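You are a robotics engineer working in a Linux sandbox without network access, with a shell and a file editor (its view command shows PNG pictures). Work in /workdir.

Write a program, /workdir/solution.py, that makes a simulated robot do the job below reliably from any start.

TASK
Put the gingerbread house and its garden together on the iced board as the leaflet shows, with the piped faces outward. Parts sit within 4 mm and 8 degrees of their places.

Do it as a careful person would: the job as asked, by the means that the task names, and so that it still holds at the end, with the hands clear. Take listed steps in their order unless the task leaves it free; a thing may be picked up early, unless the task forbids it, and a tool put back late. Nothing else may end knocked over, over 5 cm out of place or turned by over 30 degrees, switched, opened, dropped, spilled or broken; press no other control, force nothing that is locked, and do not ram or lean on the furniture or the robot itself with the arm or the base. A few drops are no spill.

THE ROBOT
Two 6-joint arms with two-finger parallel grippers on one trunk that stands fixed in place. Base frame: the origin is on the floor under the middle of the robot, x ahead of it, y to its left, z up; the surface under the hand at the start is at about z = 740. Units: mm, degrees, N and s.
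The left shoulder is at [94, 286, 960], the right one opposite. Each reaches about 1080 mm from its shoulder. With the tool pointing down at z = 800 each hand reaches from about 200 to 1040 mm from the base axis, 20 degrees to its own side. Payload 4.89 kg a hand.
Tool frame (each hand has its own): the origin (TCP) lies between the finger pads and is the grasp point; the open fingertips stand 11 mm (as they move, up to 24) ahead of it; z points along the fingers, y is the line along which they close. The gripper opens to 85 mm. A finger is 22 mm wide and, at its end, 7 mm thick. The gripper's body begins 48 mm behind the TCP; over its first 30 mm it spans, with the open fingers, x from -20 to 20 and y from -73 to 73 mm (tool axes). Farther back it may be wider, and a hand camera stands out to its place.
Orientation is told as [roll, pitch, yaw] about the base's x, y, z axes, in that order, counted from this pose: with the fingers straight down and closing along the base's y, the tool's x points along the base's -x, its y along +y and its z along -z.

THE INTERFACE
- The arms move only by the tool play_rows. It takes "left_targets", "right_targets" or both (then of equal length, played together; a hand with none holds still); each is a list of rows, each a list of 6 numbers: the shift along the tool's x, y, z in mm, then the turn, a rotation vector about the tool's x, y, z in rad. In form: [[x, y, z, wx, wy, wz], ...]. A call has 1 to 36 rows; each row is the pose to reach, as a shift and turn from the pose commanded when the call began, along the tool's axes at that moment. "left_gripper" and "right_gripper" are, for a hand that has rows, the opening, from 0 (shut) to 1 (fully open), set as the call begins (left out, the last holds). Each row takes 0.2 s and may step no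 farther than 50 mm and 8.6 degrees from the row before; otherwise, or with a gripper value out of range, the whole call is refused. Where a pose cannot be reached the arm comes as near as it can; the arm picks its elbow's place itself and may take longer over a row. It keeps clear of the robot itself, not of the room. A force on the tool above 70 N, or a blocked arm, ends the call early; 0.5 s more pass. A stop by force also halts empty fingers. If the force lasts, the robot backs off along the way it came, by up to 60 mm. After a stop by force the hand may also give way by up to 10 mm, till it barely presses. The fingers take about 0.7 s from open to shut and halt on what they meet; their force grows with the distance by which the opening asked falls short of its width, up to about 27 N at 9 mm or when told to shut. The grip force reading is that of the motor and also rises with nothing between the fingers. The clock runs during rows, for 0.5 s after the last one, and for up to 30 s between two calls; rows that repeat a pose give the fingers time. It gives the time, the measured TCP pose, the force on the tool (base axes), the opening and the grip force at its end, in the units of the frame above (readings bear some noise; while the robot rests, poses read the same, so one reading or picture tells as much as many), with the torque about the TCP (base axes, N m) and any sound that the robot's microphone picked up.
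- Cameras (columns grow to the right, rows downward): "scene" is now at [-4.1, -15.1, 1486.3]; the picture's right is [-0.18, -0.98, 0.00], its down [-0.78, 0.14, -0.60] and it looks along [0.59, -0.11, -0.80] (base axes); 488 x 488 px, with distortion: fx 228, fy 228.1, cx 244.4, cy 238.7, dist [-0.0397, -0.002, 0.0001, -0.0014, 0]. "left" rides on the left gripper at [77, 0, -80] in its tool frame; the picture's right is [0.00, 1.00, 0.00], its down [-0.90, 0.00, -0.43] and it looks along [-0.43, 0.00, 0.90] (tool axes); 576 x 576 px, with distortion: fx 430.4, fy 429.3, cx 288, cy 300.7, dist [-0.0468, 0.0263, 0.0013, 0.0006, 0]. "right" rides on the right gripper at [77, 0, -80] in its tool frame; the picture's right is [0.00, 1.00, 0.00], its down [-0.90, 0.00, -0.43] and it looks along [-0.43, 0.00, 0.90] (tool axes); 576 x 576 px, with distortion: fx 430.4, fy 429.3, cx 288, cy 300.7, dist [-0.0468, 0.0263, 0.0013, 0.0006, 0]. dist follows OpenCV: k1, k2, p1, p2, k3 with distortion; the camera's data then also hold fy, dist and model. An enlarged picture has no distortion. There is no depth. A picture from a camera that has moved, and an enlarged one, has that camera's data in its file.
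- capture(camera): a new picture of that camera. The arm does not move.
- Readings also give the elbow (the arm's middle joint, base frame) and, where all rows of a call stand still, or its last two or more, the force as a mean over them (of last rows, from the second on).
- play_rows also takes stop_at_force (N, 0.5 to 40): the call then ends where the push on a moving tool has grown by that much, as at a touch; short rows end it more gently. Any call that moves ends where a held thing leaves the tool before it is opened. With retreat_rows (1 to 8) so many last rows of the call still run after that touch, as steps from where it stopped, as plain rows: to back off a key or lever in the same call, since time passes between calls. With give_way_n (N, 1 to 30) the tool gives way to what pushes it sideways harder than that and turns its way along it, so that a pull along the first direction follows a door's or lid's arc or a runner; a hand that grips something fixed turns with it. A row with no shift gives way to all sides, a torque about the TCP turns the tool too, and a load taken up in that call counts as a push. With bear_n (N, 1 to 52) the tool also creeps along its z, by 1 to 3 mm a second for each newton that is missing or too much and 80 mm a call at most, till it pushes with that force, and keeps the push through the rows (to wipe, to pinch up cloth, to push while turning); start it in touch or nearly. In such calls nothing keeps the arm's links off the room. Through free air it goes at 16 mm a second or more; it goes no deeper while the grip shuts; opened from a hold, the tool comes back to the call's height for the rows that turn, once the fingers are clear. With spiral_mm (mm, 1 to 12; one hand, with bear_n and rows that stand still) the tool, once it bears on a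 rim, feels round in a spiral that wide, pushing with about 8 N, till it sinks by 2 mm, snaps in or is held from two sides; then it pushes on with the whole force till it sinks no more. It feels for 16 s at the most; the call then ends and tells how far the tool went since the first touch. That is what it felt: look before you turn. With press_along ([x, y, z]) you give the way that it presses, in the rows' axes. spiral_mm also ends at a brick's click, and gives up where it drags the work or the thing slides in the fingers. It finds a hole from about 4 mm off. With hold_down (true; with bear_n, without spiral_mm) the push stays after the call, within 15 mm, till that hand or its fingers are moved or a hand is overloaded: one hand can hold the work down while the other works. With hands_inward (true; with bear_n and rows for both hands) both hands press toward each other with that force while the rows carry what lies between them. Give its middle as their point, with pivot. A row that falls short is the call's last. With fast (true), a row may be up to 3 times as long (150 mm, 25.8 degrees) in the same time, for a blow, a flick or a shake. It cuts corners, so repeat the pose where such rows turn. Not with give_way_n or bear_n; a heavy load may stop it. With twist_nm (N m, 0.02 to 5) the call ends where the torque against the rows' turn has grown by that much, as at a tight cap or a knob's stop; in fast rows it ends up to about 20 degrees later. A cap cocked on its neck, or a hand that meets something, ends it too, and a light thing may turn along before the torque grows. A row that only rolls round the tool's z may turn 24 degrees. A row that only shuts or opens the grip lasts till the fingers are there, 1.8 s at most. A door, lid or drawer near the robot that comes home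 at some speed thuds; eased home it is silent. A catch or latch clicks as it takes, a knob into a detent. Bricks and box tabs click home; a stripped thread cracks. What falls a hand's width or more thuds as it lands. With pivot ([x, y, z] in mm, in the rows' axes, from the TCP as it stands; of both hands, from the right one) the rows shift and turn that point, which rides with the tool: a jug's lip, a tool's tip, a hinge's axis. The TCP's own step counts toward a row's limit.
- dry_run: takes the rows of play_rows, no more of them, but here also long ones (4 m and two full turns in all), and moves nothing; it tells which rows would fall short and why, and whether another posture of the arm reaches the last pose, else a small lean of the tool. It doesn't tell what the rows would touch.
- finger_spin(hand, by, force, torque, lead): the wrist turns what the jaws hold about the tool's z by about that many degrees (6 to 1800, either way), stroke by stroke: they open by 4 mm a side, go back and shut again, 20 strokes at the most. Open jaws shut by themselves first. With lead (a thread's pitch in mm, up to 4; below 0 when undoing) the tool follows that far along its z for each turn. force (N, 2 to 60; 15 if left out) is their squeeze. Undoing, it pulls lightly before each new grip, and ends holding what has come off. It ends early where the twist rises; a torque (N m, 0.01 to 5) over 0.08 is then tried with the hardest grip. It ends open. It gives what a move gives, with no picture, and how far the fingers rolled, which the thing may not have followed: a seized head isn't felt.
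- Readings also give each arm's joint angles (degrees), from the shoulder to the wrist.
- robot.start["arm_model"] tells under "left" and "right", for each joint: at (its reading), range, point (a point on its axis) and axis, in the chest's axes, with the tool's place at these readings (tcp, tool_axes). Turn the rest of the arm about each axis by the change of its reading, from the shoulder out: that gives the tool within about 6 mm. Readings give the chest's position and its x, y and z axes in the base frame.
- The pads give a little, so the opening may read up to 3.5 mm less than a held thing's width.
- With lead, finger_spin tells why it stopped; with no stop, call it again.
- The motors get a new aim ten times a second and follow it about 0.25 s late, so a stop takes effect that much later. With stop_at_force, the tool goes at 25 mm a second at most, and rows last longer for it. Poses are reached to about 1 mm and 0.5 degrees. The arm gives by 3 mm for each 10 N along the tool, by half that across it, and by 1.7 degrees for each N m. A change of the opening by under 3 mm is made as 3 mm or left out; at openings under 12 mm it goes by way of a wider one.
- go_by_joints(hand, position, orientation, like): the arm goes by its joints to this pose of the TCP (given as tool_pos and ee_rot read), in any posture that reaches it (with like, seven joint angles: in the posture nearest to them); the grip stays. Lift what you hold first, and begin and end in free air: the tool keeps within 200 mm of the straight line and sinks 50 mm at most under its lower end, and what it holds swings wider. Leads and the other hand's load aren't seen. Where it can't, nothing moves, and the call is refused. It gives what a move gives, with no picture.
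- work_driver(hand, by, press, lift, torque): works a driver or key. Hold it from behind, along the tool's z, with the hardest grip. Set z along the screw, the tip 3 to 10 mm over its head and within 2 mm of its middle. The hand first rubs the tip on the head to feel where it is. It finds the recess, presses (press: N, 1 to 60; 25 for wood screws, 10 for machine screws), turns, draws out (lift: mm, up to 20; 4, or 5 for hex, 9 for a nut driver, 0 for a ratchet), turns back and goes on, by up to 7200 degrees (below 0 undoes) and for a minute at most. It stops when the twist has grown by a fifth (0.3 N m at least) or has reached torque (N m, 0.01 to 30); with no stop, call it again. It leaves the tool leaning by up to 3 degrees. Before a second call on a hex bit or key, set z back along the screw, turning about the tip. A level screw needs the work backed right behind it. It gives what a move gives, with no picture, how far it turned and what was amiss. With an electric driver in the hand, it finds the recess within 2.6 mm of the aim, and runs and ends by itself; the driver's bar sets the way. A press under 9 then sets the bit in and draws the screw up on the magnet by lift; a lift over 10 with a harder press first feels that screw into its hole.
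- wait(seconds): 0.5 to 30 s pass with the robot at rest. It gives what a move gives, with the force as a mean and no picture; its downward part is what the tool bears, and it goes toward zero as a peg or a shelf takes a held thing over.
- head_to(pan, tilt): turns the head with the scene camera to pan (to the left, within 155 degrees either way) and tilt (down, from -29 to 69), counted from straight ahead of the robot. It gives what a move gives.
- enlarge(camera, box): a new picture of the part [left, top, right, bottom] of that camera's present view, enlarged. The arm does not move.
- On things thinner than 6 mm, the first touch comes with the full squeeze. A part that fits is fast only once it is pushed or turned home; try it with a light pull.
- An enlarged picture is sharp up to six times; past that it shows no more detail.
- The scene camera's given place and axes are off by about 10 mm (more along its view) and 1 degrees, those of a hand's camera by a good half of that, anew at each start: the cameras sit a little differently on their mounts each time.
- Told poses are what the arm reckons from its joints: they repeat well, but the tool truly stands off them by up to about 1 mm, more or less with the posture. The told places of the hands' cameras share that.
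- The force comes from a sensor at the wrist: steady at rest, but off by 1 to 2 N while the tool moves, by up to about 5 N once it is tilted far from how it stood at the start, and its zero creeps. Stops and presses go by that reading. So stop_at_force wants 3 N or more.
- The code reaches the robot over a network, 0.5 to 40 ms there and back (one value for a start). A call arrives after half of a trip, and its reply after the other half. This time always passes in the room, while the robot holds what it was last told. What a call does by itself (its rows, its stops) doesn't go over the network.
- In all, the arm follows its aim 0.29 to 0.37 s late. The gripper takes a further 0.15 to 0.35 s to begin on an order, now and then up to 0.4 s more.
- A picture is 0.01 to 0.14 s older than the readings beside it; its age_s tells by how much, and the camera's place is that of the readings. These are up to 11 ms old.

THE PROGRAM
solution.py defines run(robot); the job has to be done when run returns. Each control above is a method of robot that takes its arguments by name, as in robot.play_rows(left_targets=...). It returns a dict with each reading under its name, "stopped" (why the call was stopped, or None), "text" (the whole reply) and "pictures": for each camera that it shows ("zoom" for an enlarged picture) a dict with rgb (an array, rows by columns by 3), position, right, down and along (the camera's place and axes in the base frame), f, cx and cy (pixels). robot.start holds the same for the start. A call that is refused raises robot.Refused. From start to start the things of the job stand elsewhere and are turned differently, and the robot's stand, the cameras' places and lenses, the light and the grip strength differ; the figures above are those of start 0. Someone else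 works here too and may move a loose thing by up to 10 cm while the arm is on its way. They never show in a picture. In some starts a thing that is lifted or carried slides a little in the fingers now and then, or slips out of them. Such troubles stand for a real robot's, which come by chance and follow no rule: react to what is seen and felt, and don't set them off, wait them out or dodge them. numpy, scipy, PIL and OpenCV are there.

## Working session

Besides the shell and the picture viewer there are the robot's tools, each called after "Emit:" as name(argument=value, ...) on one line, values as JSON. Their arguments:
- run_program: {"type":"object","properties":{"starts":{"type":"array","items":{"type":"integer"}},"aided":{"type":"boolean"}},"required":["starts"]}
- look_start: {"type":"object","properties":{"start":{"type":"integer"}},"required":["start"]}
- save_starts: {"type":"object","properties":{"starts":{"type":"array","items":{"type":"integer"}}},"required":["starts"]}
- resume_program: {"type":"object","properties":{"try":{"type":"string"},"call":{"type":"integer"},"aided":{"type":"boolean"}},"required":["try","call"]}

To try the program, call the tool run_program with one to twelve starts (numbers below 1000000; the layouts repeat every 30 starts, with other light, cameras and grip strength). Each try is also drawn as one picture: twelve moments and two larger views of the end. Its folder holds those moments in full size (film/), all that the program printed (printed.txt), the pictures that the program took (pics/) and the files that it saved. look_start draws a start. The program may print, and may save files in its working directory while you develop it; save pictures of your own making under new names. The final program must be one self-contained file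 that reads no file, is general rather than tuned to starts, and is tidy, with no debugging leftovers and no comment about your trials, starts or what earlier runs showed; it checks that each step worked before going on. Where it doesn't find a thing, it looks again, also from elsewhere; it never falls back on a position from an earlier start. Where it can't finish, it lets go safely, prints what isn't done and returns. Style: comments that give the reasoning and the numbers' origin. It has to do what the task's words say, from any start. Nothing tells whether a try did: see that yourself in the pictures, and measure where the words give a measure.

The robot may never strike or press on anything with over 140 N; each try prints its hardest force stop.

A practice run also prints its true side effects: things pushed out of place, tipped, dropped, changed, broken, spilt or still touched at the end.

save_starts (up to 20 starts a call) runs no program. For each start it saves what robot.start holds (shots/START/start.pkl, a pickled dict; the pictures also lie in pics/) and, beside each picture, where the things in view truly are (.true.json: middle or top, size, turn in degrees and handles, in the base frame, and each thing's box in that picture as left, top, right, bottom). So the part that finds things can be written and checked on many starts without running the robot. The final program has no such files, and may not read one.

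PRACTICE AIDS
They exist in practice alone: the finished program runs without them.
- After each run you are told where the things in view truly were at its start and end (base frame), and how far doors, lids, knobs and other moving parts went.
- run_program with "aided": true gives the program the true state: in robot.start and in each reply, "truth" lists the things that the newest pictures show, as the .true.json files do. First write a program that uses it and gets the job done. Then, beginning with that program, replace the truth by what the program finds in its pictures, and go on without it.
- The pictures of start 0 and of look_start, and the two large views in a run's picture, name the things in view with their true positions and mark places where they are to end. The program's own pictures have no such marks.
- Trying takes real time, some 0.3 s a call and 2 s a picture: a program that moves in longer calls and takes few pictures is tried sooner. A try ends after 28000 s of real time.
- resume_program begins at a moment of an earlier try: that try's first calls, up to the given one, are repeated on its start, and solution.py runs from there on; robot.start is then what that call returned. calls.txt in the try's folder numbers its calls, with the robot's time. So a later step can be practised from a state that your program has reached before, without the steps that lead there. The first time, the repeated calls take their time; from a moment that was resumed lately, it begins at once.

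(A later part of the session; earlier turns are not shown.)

```bash
cd /workdir && wc -l src/*.py && cat src/a_geom.py src/b_model.py
```

```text
   159 src/a_geom.py
   203 src/b_model.py
   180 src/c_vision.py
   157 src/d_arm.py
   398 src/e_plan.py
   277 src/f_find.py
    95 src/g_robot.py
   246 src/h_cell.py
   271 src/i_job.py
  1986 total
import collections
import functools
import heapq
import itertools

import cv2
import numpy as np
from scipy.spatial import ConvexHull
from scipy.spatial.transform import Rotation

# ------------------------------------------------------------------ geometry
# Lengths are in mm and angles in degrees. A pose is a 4 x 4 matrix.

X, Y, Z = np.eye(3)


def unit(v):
    v = np.asarray(v, float)
    return v / np.maximum(np.linalg.norm(v, axis=-1, keepdims=True), 1e-9)


def cross(a, b):
    """As numpy's, which is slow on small arrays."""
    return a[..., [1, 2, 0]] * b[..., [2, 0, 1]] - a[..., [2, 0, 1]] * b[..., [1, 2, 0]]


def frame(axes=np.eye(3), at=(0, 0, 0)):
    pose = np.eye(4)
    pose[:3, :3], pose[:3, 3] = axes, at
    return pose


def shift(*v):
    return frame(at=np.ravel(v))


def turn(axis, angle):
    return frame(Rotation.from_rotvec(np.radians(angle) * np.asarray(axis, float)).as_matrix())


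def inv(pose):
    return frame(pose[:3, :3].T, -pose[:3, :3].T @ pose[:3, 3])


def apply(pose, points):
    return np.asarray(points, float) @ pose[:3, :3].T + pose[:3, 3]


def from_step(v):
    """The pose of a shift (mm) and a rotation vector (rad)."""
    return frame(Rotation.from_rotvec(v[3:]).as_matrix(), v[:3])


def to_step(pose):
    return np.r_[pose[:3, 3], Rotation.from_matrix(pose[:3, :3]).as_rotvec()]


def gap(a, b):
    """Distance and angle between two poses."""
    step = to_step(inv(a) @ b)
    return np.linalg.norm(step[:3]), np.degrees(np.linalg.norm(step[3:]))


def heading(angle):
    return np.multiply.outer(np.cos(np.radians(angle)), X) + np.multiply.outer(np.sin(np.radians(angle)), Y)


def bearing(v):
    return np.degrees(np.arctan2(v[1], v[0]))


class Solid:
    """A convex piece of one material: its face planes, and samples along its edges."""

    def __init__(self, corners, material, spacing=4.0, fitted=True):
        self.corners, self.material = np.array(corners, float), material
        hull = ConvexHull(self.corners)
        self.planes = hull.equations[np.unique(hull.equations.round(5), axis=0, return_index=True)[1]]
        samples = []  # point, direction, and the normals of the two faces that meet there
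        for i, face in enumerate(hull.simplices):
            for k, j in enumerate(hull.neighbors[i]):
                first, second = hull.equations[[i, j], :3]
                if fitted and i < j and first @ second < 0.9999:
                    a, b = self.corners[np.delete(face, k)]
                    n = max(1, round(np.linalg.norm(b - a) / spacing))
                    samples += [[a + (b - a) * (m + 0.5) / n, unit(b - a), first, second] for m in range(n)]
        self.edges = np.array(samples).reshape(-1, 4, 3)


def block(xs, ys, zs, material, **options):
    return Solid(list(itertools.product(xs, ys, zs)), material, **options)


def slab(outline, material, **options):
    """A piece of a biscuit: a convex outline in x and z, 7 mm thick along y."""
    return Solid([(x, y, z) for x, z in outline for y in (-3.5, 3.5)], material, **options)


def rod(a, b, radius, material, sides=16, **options):
    a, b = np.array(a, float), np.array(b, float)
    u = unit(np.cross(b - a, [0.36, 0.48, 0.8]))
    v = unit(np.cross(b - a, u))
    angles = np.arange(sides) * 2 * np.pi / sides
    ring = radius * (np.outer(np.cos(angles), u) + np.outer(np.sin(angles), v))
    return Solid(np.r_[a + ring, b + ring], material, **options)


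class Body:
    """A rigid thing. It rides on its carrier, if it has one; in a hand, its pose is in that tool's frame.

    Marks are thin solids that only lend their outlines to the fit and hide nothing.
    """

    def __init__(self, name, solids, marks=(), pose=None, hand=None):
        self.name, self.solids, self.marks = name, solids, marks
        self.set(pose, hand=hand)
        most = max(len(s.planes) for s in solids)
        self.planes = np.array([np.resize(s.planes, (most, 4)) for s in solids], np.float32)
        self.materials = np.array([s.material for s in solids], "U8")
        drawn = [*solids, *marks]
        self.edges = np.concatenate([s.edges for s in drawn])
        self.edge_materials = np.repeat([s.material for s in drawn], [len(s.edges) for s in drawn])
        self.corners = np.concatenate([s.corners for s in solids])
        self.middle = (self.corners.min(0) + self.corners.max(0)) / 2
        self.half = self.corners.max(0) - self.middle
        self.radius = np.linalg.norm(self.corners - self.middle, axis=1).max()

    @property
    def pose(self):
        if self.carrier is None:
            return self.local
        return None if self.carrier.local is None else self.carrier.local @ self.local

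    def set(self, pose, carrier=None, hand=None, pivot=(0, 0, 0)):
        """`pivot` is the point of the body about which it may have turned."""
        self.pivot = shift(pivot)
        self.local, self.carrier, self.hand = inv(carrier.pose) @ pose if carrier else pose, carrier, hand

    def distance(self, points):
        """How far points in the body's frame lie outside it; somewhat too little beside a sharp edge."""
        least = np.full(len(points), np.inf)
        for solid in self.solids:
            least = np.minimum(least, (solid.planes[:, :3] @ points.T + solid.planes[:, 3:]).max(0))
        return least

    def cast(self, origin, rays):
        """For unit rays in the body's frame: the distance to the first solid hit, and its material."""
        distance, material = np.full(len(rays), np.inf), np.full(len(rays), "", "U8")
        near = np.linalg.norm(np.cross(self.middle - origin, rays), axis=1) < self.radius
        if near.any():
            normals = self.planes[..., :3]
            height = (normals @ origin + self.planes[..., 3]).astype(np.float32)
            rate = np.tensordot(rays[near].astype(np.float32), normals, (1, 2))
            t = -height / np.where(np.abs(rate) < 1e-7, 1e-7, rate)
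            enter = np.where(rate <= -1e-7, t, 0).max(2)
            leave = np.where(rate > -1e-7, t, np.inf).min(2)
            enter = np.where((0 < enter) & (enter < leave), enter, np.inf)
            distance[near], material[near] = enter.min(1), self.materials[enter.argmin(1)]
        return distance, material


# -------------------------------------------------------------------- models
# Sizes were measured on enlarged pictures of the kit. Every thing has z up and its front (the piped face,
# the garden, the leaflet's print) toward -y; the origin is in the middle of its underside.

TABLE = 740.0
FLOOR = 16.0          # the top of the icing sheet over the table
RACK_FLOOR = 10.0
HOUSE = 30.0          # y of the house's middle on the board
GABLE_SLOT = 40.0     # the walls' slots lie this far either side of their middle
APEX = 124.8          # the gables' height; they slope at 45 degrees down to their hooks
ROOF = 94.0           # a roof's length down the slope
HOOK = 95.3           # from a gable's apex down the slope to the hook that stops the roof
BALL = 11.5           # a lollipop's radius
STICK = 48.5          # from the middle of the ball to the tip of the stick
LYING = turn(Y, -80)  # a lollipop that rests on its ball and its tip, with the stick along x


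def mirrored(outline):
    return [outline, [(-x, z) for x, z in outline]]


def rectangle(left, right, bottom, top):
    return [(left, bottom), (right, bottom), (right, top), (left, top)]


def wall_solids():
    pieces = [rectangle(-60, 60, 0, 34.5), [(-35.7, 34.5), (35.7, 34.5), (35.7, 66), (33.4, 70), (-33.4, 70), (-35.7, 66)],
              *mirrored([(44.3, 34.5), (60, 34.5), (60, 70), (46.6, 70), (44.3, 66)])]
    return [slab(piece, "biscuit", spacing=2.5) for piece in pieces]


def gable_solids():
    pieces = [[(-33.4, 0), (33.4, 0), (35.7, 4), (35.7, 35.8), (-35.7, 35.8), (-35.7, 4)],
              *mirrored([(46.6, 0), (58, 0), (58, 35.8), (44.3, 35.8), (44.3, 4)]),
              [(-58, 35.8), (58, 35.8), (73.4, 51.4), (0, APEX), (-73.4, 51.4)],
              *mirrored([(67.4, 57.4), (73.4, 51.4), (79, 57.1), (73, 63.1)])]
    return [slab(piece, "biscuit", spacing=2.5) for piece in pieces]


def roof_solids():
    return [slab(rectangle(-65, 65, 0, ROOF), "biscuit", spacing=2.5)]


def tree_solids(height):
    tier = (height - 14) / 3
    pieces = [rectangle(-9.8, 9.8, 0, 14)]
    for i, (lower, upper) in enumerate(((23, 10.4), (17.8, 6.7), (12.7, 0.05))):
        z = 14 + i * tier
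        pieces.append([(-lower, z), (lower, z), (upper, z + tier), (-upper, z + tier)])
    return [slab(piece, "green", spacing=2) for piece in pieces]


def fence_solids():
    pickets = [[(x - 7, 0), (x + 7, 0), (x + 7, 30), (x, 36), (x - 7, 30)] for x in (-21, -7, 7, 21)]
    return [slab(picket, "biscuit", spacing=2) for picket in pickets]


def candy_solids():
    """The candy stick; its origin is in its middle."""
    return [rod((-60, 0, 0), (60, 0, 0), 5, "sugar", spacing=2)]


def lollipop_solids(colour):
    """A lollipop; its origin is in the middle of the ball, and the stick points along -z."""
    k = np.arange(150) + 0.5
    height, angle = 1 - 2 * k / len(k), k * np.pi * (3 - 5 ** 0.5)
    ball = np.c_[np.sqrt(1 - height ** 2) * np.cos(angle), np.sqrt(1 - height ** 2) * np.sin(angle), height]
    stick = np.r_[ring(0, 0, 1 - BALL, 3, 16), ring(0, 0, 1.3 - STICK, 3, 16), ring(0, 0, -STICK, 1.7, 16)]
    return [Solid(ball * (BALL + 0.1), colour), Solid(stick, "stick", spacing=1.5)]


def piped(a, b, width):
    """A round-topped ridge of icing on the board. Shadows blur its foot and ends, so only its top is fitted."""
    a, b = np.array([*a, 0.0]), np.array([*b, 0.0])
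    across, radius = np.cross(Z, unit(b - a)), width / 2
    profile = [(-radius, FLOOR), (radius, FLOOR)]
    profile += [(radius * np.cos(t), 26.1 - radius + radius * np.sin(t)) for t in np.linspace(0, np.pi, 9)]
    ridge = Solid([end + across * x + Z * z for end in (a, b) for x, z in profile], "icing", spacing=2.5)
    ridge.edges = ridge.edges[(np.abs(ridge.edges[:, 1] @ unit(b - a)) > 0.99) & (ridge.edges[:, 0, 2] > FLOOR + 1)]
    return ridge


def ring(x, y, z, radius, sides=24):
    return heading(np.arange(sides) * 360 / sides) * radius + (x, y, z)


def disc(x, y, z, radius, material):
    return Solid(np.r_[ring(x, y, z - 0.02, radius), ring(x, y, z, radius)], material)


def make_board():
    solids = [block((-130, 130), (-105, 105), (0, FLOOR), "silver", fitted=False)]
    marks = [block((-128.3, 128.3), (-103.3, 103.3), (FLOOR - 0.02, FLOOR), "sheet")]
    for x, y, half in ((-98, -50, 13.1), (98, -50, 13.1), (0, -82, 31.1)):  # sockets of the trees and the fence
        for side in (-1, 1):
            solids.append(piped((x - half + 4, y + side * 6.65), (x + half - 4, y + side * 6.65), 5))
            solids.append(piped((x + side * half, y - 6.5), (x + side * half, y + 6.5), 5))
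    for side, other in itertools.product((-1, 1), repeat=2):  # the walls' grooves, and the beads at their ends
        x, y = side * GABLE_SLOT, HOUSE + other * 65.2
        solids.append(piped((x + other * 7.15, HOUSE - 25), (x + other * 7.15, HOUSE + 25), 5.7))
        solids.append(Solid(np.r_[ring(x, y, FLOOR, 4, 12), ring(x, y, 21.5, 4, 12), ring(x, y, 24.1, 1.5, 12)],
                            "bead", fitted=False))
    for x in (-53, 53):  # the lollipops' sockets; a chamfer 1.8 mm wide leads into each hole
        solids.append(rod((x, -80, FLOOR), (x, -80, 28.2), 10, "socket", fitted=False))
        marks += [disc(x, -80, 30, 10, "rim"), disc(x, -80, 28.3, 3.4, "hole")]
    return Body("board", solids, marks)


class Rack(Body):
    """A wooden base with a pair of rails along x for each slot."""

    def __init__(self, name, half_x, half_y, half_rail, slots, solids=(), marks=()):
        rails = [block((-half_rail, half_rail), (y + side * 4.6, y + side * 10.6), (RACK_FLOOR, 22), "wood",
                       fitted=False) for y in slots for side in (-1, 1)]
        super().__init__(name, [block((-half_x, half_x), (-half_y, half_y), (0, RACK_FLOOR), "wood"), *rails, *solids],
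                         marks)
        self.slots = slots


def make_house_rack():
    return Rack("house rack", 75, 115, 65, (-90, -30, 30, 90))


def make_garden_rack():
    solids, marks = [], []
    for side in (-1, 1):  # two holders for lollipops, and the candy stick's cradle
        solids.append(rod((side * 40, -60, RACK_FLOOR), (side * 40, -60, 23), 9, "wood", fitted=False))
        marks += [disc(side * 40, -60, 24, 9, "rim"), disc(side * 40, -60, 23.2, 3.45, "hole")]
        solids.append(block((side * 31, side * 39), (-125, -105), (RACK_FLOOR, 25), "wood", fitted=False))
    return Rack("garden rack", 100, 140, 75, (0, 60, 120), solids, marks)


def make_leaflet():
    profile = [(-96, 0), (-93, 0), (54, 262), (55.5, 264.5), (57.5, 264.5), (58.5, 262)]
    panel = Solid([(x, y, z) for x in (-210, 210) for y, z in profile], "paper", 8)
    props = [Solid([(x + d, y, z) for d in (-1, 1) for y, z in ((-90, 2), (70, 2), (30, 212))], "paper", fitted=False)
             for x in (-126, 126)]
    # Its larger pictures, by their places across and up the panel, are easier to see than its edges.
    pictures = [rectangle(56.5, 143.5, 7.5, 78.5), rectangle(32, 98, 127, 161),
                [(-88.5, 86.5), (-70.5, 62), (-77.5, 47.5), (-97.5, 31), (-121, 40), (-126, 55)]]
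    pictures += [[(u - 19, v), (u + 3, v + 21), (u + 19, v), (u, v - 20)]
                 for u, v in ((-149, 131), (-45, 138), (158, 138), (54, 227), (157, 227))]
    marks = [Solid([(u, 0.497 * v - 96 - d, 0.868 * v) for u, v in picture for d in (0, 0.02)], "ink", 6)
             for picture in pictures]
    return Body("leaflet", [panel, block((-210, 210), (-96, 96), (0, 1.5), "paper", spacing=8), *props], marks)


class Part(Body):
    """A piece of the kit: where its rack holds it at first, and where the leaflet puts it on the board."""

    def __init__(self, name, kind, solids, rack=None, racked=None, place=None):
        super().__init__(name, solids, pose=racked)
        self.kind, self.carrier, self.place, self.grasp = kind, rack, place, None
        self.biscuit = kind not in ("candy", "lollipop")

    def hold(self):
        """The grasp in which the part now truly lies."""
        return self.grasp._replace(tool=inv(self.pose))

    def upended(self, pose):
        return pose @ shift(self.middle) @ turn(Y, 180) @ shift(-self.middle)

    def thin(self, thickness):
        """A biscuit keeps the dent of a hard grip, and then shows thinner all over."""
        self.edges[:, 0, 1] = self.edges[:, 0, 1].clip(-thickness / 2, thickness / 2)
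        self.planes[np.abs(self.planes[..., 1]) > 0.99, 3] = -self.edges[:, 0, 1].max()

    def astray(self, pose, place):
        """How far a pose is from a place, as a share of the 4 mm or 8 degrees that the task allows."""
        distance = np.linalg.norm(apply(pose, self.middle) - apply(place, self.middle))
        axis = {"candy": 0, "lollipop": 2}.get(self.kind)  # these are round about an axis
        angle = gap(pose, place)[1] if axis is None else np.degrees(np.arccos(min(abs(pose[:, axis] @ place[:, axis]), 1)))
        return max(distance / 4, angle / 8)


def make_parts(house_rack, garden_rack):
    """The parts in the order of the leaflet's steps 2 to 8. Left and right are as seen from the garden."""
    def slot(x, y):
        return shift(x, y, RACK_FLOOR)

    def stand(x, y, angle=0):
        return shift(x, y, FLOOR) @ turn(Z, angle)

    def slope(side):
        return shift(0, HOUSE, FLOOR + APEX) @ turn(Z, 90 * side) @ turn(X, -45) @ shift(0, -3.5, -HOOK)

    ridge = shift(0, HOUSE, FLOOR + APEX + (5 + ROOF - HOOK) * 2 ** 0.5) @ turn(Z, 90)  # in the V between the roofs' edges
    return [
        Part("right wall", "wall", wall_solids(), house_rack, slot(0, -90), stand(40, HOUSE, 90)),
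        Part("left wall", "wall", wall_solids(), house_rack, slot(0, -30), stand(-40, HOUSE, -90)),
        Part("door gable", "gable", gable_solids(), house_rack, slot(0, 30), stand(0, HOUSE - GABLE_SLOT)),
        Part("window gable", "gable", gable_solids(), house_rack, slot(0, 90), stand(0, HOUSE + GABLE_SLOT, 180)),
        Part("right roof", "roof", roof_solids(), garden_rack, slot(0, 60), slope(1)),
        Part("left roof", "roof", roof_solids(), garden_rack, slot(0, 120), slope(-1)),
        Part("candy stick", "candy", candy_solids(), garden_rack, shift(0, -115, 25), ridge),
        Part("tall tree", "tree", tree_solids(88), garden_rack, slot(-70, 0), stand(-98, -50)),
        Part("short tree", "tree", tree_solids(60), garden_rack, slot(70, 0), stand(98, -50)),
        Part("fence", "fence", fence_solids(), garden_rack, slot(0, 0), stand(0, -82)),
        Part("red lollipop", "lollipop", lollipop_solids("red"), place=shift(-53, -80, FLOOR + STICK)),
        Part("yellow lollipop", "lollipop", lollipop_solids("yellow"), place=shift(53, -80, FLOOR + STICK)),
    ]
```

```bash
cd /workdir && cat src/c_vision.py src/d_arm.py
```

```text
# -------------------------------------------------------------------- vision
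# Things are found by laying their models' outlines on the edges in the pictures.


def ratio(a, b):
    return (a - b) / (a + b + 12.0)  # the 12 keeps grain in dark places from counting as colour


# For each material: a picture feature that is higher on it than beside it, and the least step that counts.
# Hues are cut off at about that of white, or piping would pass for biscuit in front of something green.
CUES = {
    "biscuit": (lambda c: ratio(c[..., 0], c[..., 1]).clip(0.04), 0.07),
    "green": (lambda c: ratio(c[..., 1], c[..., 0]).clip(0), 0.07),
    "wood": (lambda c: ratio(c[..., 0], c[..., 2]), 0.08),
    "red": (lambda c: ratio(c[..., 0], c[..., 1]).clip(0.04), 0.12),
    "yellow": (lambda c: ratio(c[..., 1], c[..., 2]), 0.08),
    "sugar": (lambda c: np.log(c[..., 2] + 12), 0.08),
    "sheet": (lambda c: np.log(c.mean(-1) + 12), 0.04),
    "icing": (lambda c: np.log(c.mean(-1) + 12), 0.04),
    "ink": (lambda c: -np.log(c[..., 2] + 12), 0.15),
    "hole": (lambda c: -np.log(c.mean(-1) + 12), 0.1),
}
# How far (mm) a material's edges may seem to lie from their places: the sheet's silver rim may show dark or bright.
ROUGHNESS = {"sheet": 4.0, "wood": 1.0, "icing": 0.7, "rim": 0.7}


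class Shot:
    """One picture, freed of distortion, with the places of its camera and the tools, and the robot's own bodies."""

    def __init__(self, camera, picture):
        self.camera, self.tools, self.limbs = camera, {}, []
        axes = np.array([picture["right"], picture["down"], picture["along"]], float).T
        self.told = frame(Rotation.from_matrix(axes).as_matrix(), picture["position"])
        self.f, self.centre = picture["f"], np.array([picture["cx"], picture["cy"]], float)
        rgb = np.ascontiguousarray(picture["rgb"])
        if "dist" in picture:
            lens = np.array([[self.f, 0, picture["cx"]], [0, picture["fy"], picture["cy"]], [0, 0, 1]])
            pinhole = lens.copy()
            pinhole[1, 1] = self.f
            rgb = cv2.undistort(rgb, lens, np.asarray(picture["dist"], float), None, pinhole)
        self.rgb = cv2.GaussianBlur(rgb.astype(np.float32), (0, 0), 0.7)
        self.size = np.array(rgb.shape[1::-1])

    def pixels(self, points):
        """Pixels of points given in the camera's frame."""
        return points[..., :2] / np.maximum(points[..., 2:], 1.0) * self.f + self.centre

    def rays(self, pixels):
        flat = (np.asarray(pixels, float) - self.centre) / self.f
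        return unit(np.concatenate([flat, np.ones_like(flat[..., :1])], -1))

    def shows(self, pixels, margin=0):
        return np.all((pixels >= margin) & (pixels <= self.size - 1 - margin), -1)

    def colours(self, pixels):
        """Colours at an array (rows, columns, 2) of pixels."""
        at = pixels.astype(np.float32)
        return cv2.remap(self.rgb, at[..., 0], at[..., 1], cv2.INTER_CUBIC, borderMode=cv2.BORDER_REPLICATE).clip(0)


class Sight:
    """What the cameras can tell about the bodies, given each camera's error on its mount."""

    def __init__(self, bodies):
        self.mounts = {camera: np.eye(4) for camera in ("scene", "left", "right")}
        # How far the mounts may be off, as the robot's notes tell it, until they have been measured.
        self.doubts = {"left": (6, 6, 8, 0.6, 0.6, 0.6), "right": (6, 6, 8, 0.6, 0.6, 0.6), "scene": (9, 9, 12, 1, 1, 1)}
        self.bodies = bodies

    def eye(self, shot):
        return shot.told @ self.mounts[shot.camera]

    def seen_from(self, shot, body):
        """The body's pose in the camera's frame."""
        return inv(self.eye(shot)) @ (shot.tools[body.hand] @ body.pose if body.hand else body.pose)

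    def cast(self, shot, rays):
        distance, material = np.full(len(rays), np.inf), np.full(len(rays), "", "U8")
        for body in self.bodies + shot.limbs:
            if body.pose is not None:
                back = inv(self.seen_from(shot, body))
                d, m = body.cast(back[:3, 3], rays @ back[:3, :3].T)
                material, distance = np.where(d < distance, m, material), np.minimum(d, distance)
        return distance, material

    def outline(self, shot, body):
        """The visible samples of a body's outline: points on the body, outward picture normals, materials."""
        pose = self.seen_from(shot, body)
        points = apply(pose, body.edges[:, 0])
        along, first, second = np.moveaxis(body.edges[:, 1:] @ pose[:3, :3].T, 1, 0)
        sight = unit(points)
        keep = (np.sum(first * sight, 1) * np.sum(second * sight, 1) < 0) & (points[:, 2] > 20)
        keep &= (np.abs(np.sum(along * sight, 1)) < 0.97) & shot.shows(shot.pixels(points), 6)
        points, along, sight, material = points[keep], along[keep], sight[keep], body.edge_materials[keep]
        across = np.cross(along, sight)
        across *= np.sign(np.sum(across * (first + second)[keep], 1))[:, None]
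        normals, pixels = unit(across[:, :2]), shot.pixels(points)
        depth = np.linalg.norm(points, axis=1)
        probes = np.concatenate([pixels + normals * offset for offset in (-2, 0, 3)])
        distance, hit = (a.reshape(3, -1) for a in self.cast(shot, shot.rays(probes)))
        # The edge must not be hidden, nor lie against more of its own material (a joint between two pieces).
        clear = (distance[1] > depth - 1.5) & ((distance[0] > depth - 12) | (hit[0] == material))
        clear &= (distance[2] > depth - 6) & (hit[2] != material)
        return body.edges[keep, 0][clear], normals[clear], material[clear]

    def match(self, shot, body, outline, reach):
        """For an outline's samples: the pixel of the matching edge within `reach` pixels, and whether there is one."""
        points, normals, material = outline
        pixels = shot.pixels(apply(self.seen_from(shot, body), points))
        if not len(points):
            return pixels, np.zeros(0, bool)
        offsets = np.arange(-reach - 3, reach + 3.1, 0.5)
        line = pixels[:, None] + normals[:, None] * offsets[:, None]
        beside = normals[:, None, ::-1] * (1, -1)
        profile = np.mean([shot.colours(line + beside * k) for k in (-1, 0, 1)], 0)
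        slope = np.linalg.norm(profile[:, 7:-5] - profile[:, 5:-7], axis=2)
        score = np.where(slope > 4, slope, 0)
        for name, (feature, least) in CUES.items():
            rows = material == name
            if rows.any():
                value = feature(profile[rows])
                step = (value[:, :-12] + value[:, 2:-10] - value[:, 10:-2] - value[:, 12:]) / 2
                score[rows] = np.where(step > least, np.sqrt(score[rows]) * np.minimum(step, 4 * least), 0)
        offsets = offsets[6:-6]
        peak = np.zeros_like(score, bool)
        peak[:, 1:-1] = (slope[:, 1:-1] >= slope[:, :-2]) & (slope[:, 1:-1] > slope[:, 2:])
        score = score * peak * np.exp(-0.5 * (offsets / reach) ** 2) * shot.shows(line[:, 6:-6], 3)
        best = score.argmax(1).clip(1, len(offsets) - 2)
        before, top, after = (slope[np.arange(len(best)), best + k] for k in (-1, 0, 1))
        fine = offsets[best] + 0.25 * (before - after) / np.minimum(before - 2 * top + after, -1e-6)
        found = score.max(1) > 0
        return pixels + normals * np.where(found, fine, 0)[:, None], found

    def fit(self, shots, bodies, free, reaches=(10, 6, 3, 2)):
        """Move bodies and camera mounts until the bodies' outlines lie on the edges in the shots.

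        `free` maps a body or a camera's name to the spread expected along and about its own three axes (0 holds
        it). A body takes along what it carries. Returns, per body, the share of its outline that was matched.
        """
        pairs = list(itertools.product(shots, bodies))
        keys = list(free)
        spread = np.array([np.r_[free[k][:3], np.radians(free[k][3:])] for k in keys]).ravel()
        prior = [self.mounts[k] if isinstance(k, str) else k.local @ k.pivot for k in keys]
        state, outlines, hits = np.zeros(len(spread)), None, {}
        for reach in reaches:
            if outlines is None or reach > 2:
                outlines = [self.outline(shot, body) for shot, body in pairs]
            matches = [self.match(*pair, outline, reach) for pair, outline in zip(pairs, outlines)]
            for _ in range(4):
                normal, pull = np.eye(len(state)), -state / np.maximum(spread, 1e-12)
                hits = {body: [] for body in bodies}
                for (shot, body), (points, normals, material), (targets, found) in zip(pairs, outlines, matches):
                    if not len(points):
                        continue
                    seen = apply(self.seen_from(shot, body), points)
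                    miss = np.sum((targets - shot.pixels(seen)) * normals, 1)
                    scale = shot.f / seen[:, 2]  # pixels to the mm
                    rough = sum(mm * (material == name) for name, mm in ROUGHNESS.items()) * scale
                    hits[body] += list((found & (np.abs(miss) < np.maximum(1.5, 0.6 * scale)))[rough < 8])
                    slope = np.c_[normals, -np.sum(normals * seen[:, :2], 1) / seen[:, 2]] * scale[:, None]
                    rows = np.zeros((len(points), len(state)))
                    for key in {body, body.carrier, shot.camera} & set(keys):
                        back = np.eye(4) if key == shot.camera else inv(self.seen_from(shot, key) @ key.pivot)
                        own = slope @ back[:3, :3].T * (-1 if key == shot.camera else 1)
                        rows[:, 6 * keys.index(key):][:, :6] = np.c_[own, cross(apply(back, seen), own)]
                    rows *= spread
                    # Neighbouring samples err alike, so each counts as if it were off by 2 pixels.
                    weight = found / (1 + (miss / max(0.7, reach / 4)) ** 2) / (2.0 ** 2 + rough ** 2)
                    normal += rows.T @ (rows * weight[:, None])
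                    pull += rows.T @ (weight * miss)
                state += spread * np.linalg.solve(normal, pull)
                for i, key in enumerate(keys):
                    moved = prior[i] @ from_step(state[6 * i:6 * i + 6])
                    if isinstance(key, str):
                        self.mounts[key] = moved
                    else:
                        key.local = moved @ inv(key.pivot)
        return {body: np.sum(hit) / max(len(hit), 12) for body, hit in hits.items()}


# ---------------------------------------------------------- arms and grippers
# Link lengths are those of robot.start["arm_model"]; the joint that never moves is left out.

HANDS = ("left", "right")
OTHER = {"left": "right", "right": "left"}
UPPER_ARM, FOREARM, WRIST, HAND_LENGTH, OFFSET = 425.0, 392.0, 100.0, 242.0, 134.0
DOWN = np.diag([-1.0, 1.0, -1.0])  # the tool's axes at roll = pitch = yaw = 0
# Inside the joints' ranges, and clear of the stretched elbow and the straight wrist, where the arm is hard to steer.
JOINT_LOW = np.array([-120, -60, 8, -55, 22, -173.5])
JOINT_HIGH = np.array([120, 105, 150, 200, 158, 173.5])
# The hand camera in the tool frame: the picture's right, down and view, and its place.
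CAMERA = frame(np.array([[0, 1, 0], [-0.9018, 0, -0.4322], [-0.4322, 0, 0.9018]]).T, (76.9, 0, -79.1))


def shoulder_of(hand):
    return np.array([60.0, -420.0 if hand == "right" else 420.0, 960.0])


def dot(a, b):
    return np.einsum("...i,...i", a, b)


def joints_for(hand, tools):
    """Joint angles (..., 6) with the elbow up for tool poses (..., 4, 4); NaN where the arm is too short."""
    side = 1 if hand == "right" else -1
    x, z = tools[..., :3, 0], tools[..., :3, 2]
    wrist = tools[..., :3, 3] - HAND_LENGTH * z - shoulder_of(hand)
    with np.errstate(invalid="ignore"):
        swing = np.arctan2(wrist[..., 1], wrist[..., 0])
        swing = swing - np.arcsin(OFFSET * side / np.linalg.norm(wrist[..., :2], axis=-1))
        out = np.stack([np.cos(swing), np.sin(swing), 0 * swing], -1)
        across = cross(Z, out)
        link = unit(cross(z, across))
        forearm_end = wrist - WRIST * link
        far, high = dot(forearm_end, out), forearm_end[..., 2]
        elbow = np.arccos((far ** 2 + high ** 2 - UPPER_ARM ** 2 - FOREARM ** 2) / (2 * UPPER_ARM * FOREARM))
    lift = np.arctan2(far, high) - np.arctan2(FOREARM * np.sin(elbow), UPPER_ARM + FOREARM * np.cos(elbow))
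    nod = lift + elbow - np.arctan2(-link[..., 2], dot(link, out))
    lean = np.arccos(np.clip(side * dot(z, across), -1, 1))
    roll = side * np.arctan2(-dot(x, cross(z, link)), -dot(x, link))
    return np.degrees(np.stack([side * swing, lift, elbow, nod, lean, roll], -1))


def in_range(joints):
    return np.all((joints >= JOINT_LOW) & (joints <= JOINT_HIGH), -1)


def skeleton(hand, joints):
    """Tool poses, and the arm's links as (start, end, radius), for joint angles (..., 6)."""
    side = 1 if hand == "right" else -1
    swing, lift, elbow, nod, lean, roll = np.moveaxis(np.radians(joints)[..., None], -2, 0)
    out = np.cos(swing) * X + np.sin(side * swing) * Y
    across = side * cross(Z, out)
    pitch = lift + elbow - nod
    link = out * np.cos(pitch) - Z * np.sin(pitch)
    z = across * np.cos(lean) - (Z * np.cos(pitch) + out * np.sin(pitch)) * np.sin(lean)
    x = -link * np.cos(roll) - cross(z, link) * np.sin(side * roll)
    root = shoulder_of(hand) + 0 * out
    bend = root + UPPER_ARM * (out * np.sin(lift) + Z * np.cos(lift))
    end = bend + FOREARM * (out * np.sin(lift + elbow) + Z * np.cos(lift + elbow))
    wrist = end + OFFSET * across + WRIST * link
    tools = np.tile(np.eye(4), (*x.shape[:-1], 1, 1))
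    tools[..., :3, :] = np.stack([x, cross(z, x), z, wrist + HAND_LENGTH * z], -1)
    links = [(root + 138 * across, bend + 138 * across, 50), (bend + 147 * across, bend + 27 * across, 58),
             (bend + 7 * across, end + 7 * across, 39), (end - 13 * across, end + OFFSET * across, 41),
             (end + OFFSET * across - 20 * link, wrist, 41), (wrist - 20 * z, wrist + 105 * z, 41)]
    return tools, links


def tip_reach(opening):
    """How far the fingertips stand ahead of the TCP: they swing on 57.5 mm links, from 11 when open to 24."""
    return np.sqrt(57.5 ** 2 - (opening / 2 - 5.7) ** 2) - 33.1


def fingers(opening):
    """Both fingers with their links, as measured on pictures of one hand taken by the other."""
    def bar(a, b, half_width):
        return [(x, y + 6.5 * np.cos(t), z + 6.5 * np.sin(t))
                for x in (-half_width, half_width) for y, z in (a, b) for t in np.arange(8) * np.pi / 4]

    face, tip, crank = opening / 2, tip_reach(opening), np.radians(39 - 45.8 * opening / 85)
    knuckle = (30.6 + 31.7 * np.cos(crank), -83.5 + 31.7 * np.sin(crank))
    bone = ((7.5, 7, 6), (7.5, 12.5, 8), (13.5, 31, 48), (13.5, 31, 56), (13.5, 2, 50))
    finger = [list(itertools.product((-11, 11), (face, face + 7), (tip - 37.5, tip))),
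              [(side * x, face + y, tip - z) for x, y, z in bone for side in (-1, 1)],
              bar((face + 25.5, tip - 51), knuckle, 14), bar((13.2, -77.5), (face + 7.5, tip - 44.5), 19.5),
              bar((30.6, -83.5), knuckle, 6)]
    return [np.multiply(piece, (1, side, 1)) for piece in finger for side in (-1, 1)]


@functools.lru_cache(None)
def gripper(opening, hand=None):
    """The fingers with the palm, the plug on its one side, the camera on the other, and the wrist's flange."""
    pieces = [[(x, side * y, z) for x in (-16, 16) for side in (-1, 1) for y, z in ((14, -48), (43, -78), (38, -100))],
              list(itertools.product((-56, -30), (-17, 17), (-121, -83))),
              [(x, y, z) for y in (-14, 14) for x, z in ((86, -83), (62, -94), (37, -126), (73, -118), (98, -105))]]
    solids = [Solid(piece, "gripper", fitted=False) for piece in fingers(opening) + pieces]
    solids.append(rod((0, 0, -100), (0, 0, -165), 39, "gripper", fitted=False))
    return Body("gripper", solids, pose=np.eye(4), hand=hand)


def arm_at(hand, tool):
    """The arm's links, for what they hide in a picture."""
    links = skeleton(hand, np.nan_to_num(joints_for(hand, tool)))[1]
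    return Body("arm", [rod(a + unit(a - b) * r, b + unit(b - a) * r / 2, r, "arm", 8, fitted=False) for a, b, r in links],
                pose=np.eye(4))


@functools.lru_cache(None)
def skin(body):
    """Points about 6 mm apart on a body's surface, with all its corners."""
    points = [body.corners]
    for solid in body.solids:
        for a, b, c in solid.corners[ConvexHull(solid.corners).simplices]:
            u, v = np.meshgrid(*(np.linspace(0, 1, int(np.linalg.norm(p - a) / 3) + 2) for p in (b, c)))
            points.append((a + u[..., None] * (b - a) + v[..., None] * (c - a))[u + v <= 1.001])
    points = np.concatenate(points)
    kept = np.unique(np.round(points / 6), axis=0, return_index=True)[1]
    return points[np.union1d(kept, np.arange(len(body.corners)))]


def clearance(points, radius, bodies, far):
    """The least gap of balls of a radius (one, or one each) to the table and the bodies, up to `far`."""
    radius = np.broadcast_to(radius, points.shape[:-1]).ravel()
    points = np.ascontiguousarray(points.reshape(-1, 3).T)  # numpy is much faster along rows
    least = min(far, np.min(points[2] - radius) - TABLE)
    if not bodies:
        return least
    poses = np.array([body.pose for body in bodies])
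    middles = np.einsum("nij,nj->ni", poses[:, :3, :3], [body.middle for body in bodies]) + poses[:, :3, 3]
    spans = np.einsum("nij,nj->ni", np.abs(poses[:, :3, :3]), [body.half for body in bodies])
    apart = np.maximum(points.min(1) - middles - spans, middles - spans - points.max(1)).max(1) - radius.max()
    for i in np.argsort(apart):
        if apart[i] >= least or least < -3:
            break
        body, local = bodies[i], poses[i, :3, :3].T @ (points - poses[i, :3, 3:])
        near = (np.abs(local - body.middle[:, None]) - body.half[:, None]).max(0) - radius < least
        if near.any():
            least = min(least, np.min(body.distance(local[:, near].T) - radius[near]))
    return least


def arm_clearance(hand, joints, bodies, far):
    """The least gap of an arm's links, taken as strings of balls, for joint angles (n, 6)."""
    centres, radii = [], []
    for (start, end, radius), count in zip(skeleton(hand, joints)[1], (16, 6, 20, 8, 6, 6)):
        centres.append(start[:, None] + (end - start)[:, None] * np.linspace(0, 1, count)[:, None])
        radii += [radius] * count
    return clearance(np.concatenate(centres, 1), np.array(radii), bodies, far)


def swept(points, poses):
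    """Points (m, 3) as they stand at each of some poses (n, 4, 4)."""
    poses = np.asarray(poses)
    return points @ poses[:, :3, :3].transpose(0, 2, 1) + poses[:, None, :3, 3]
```

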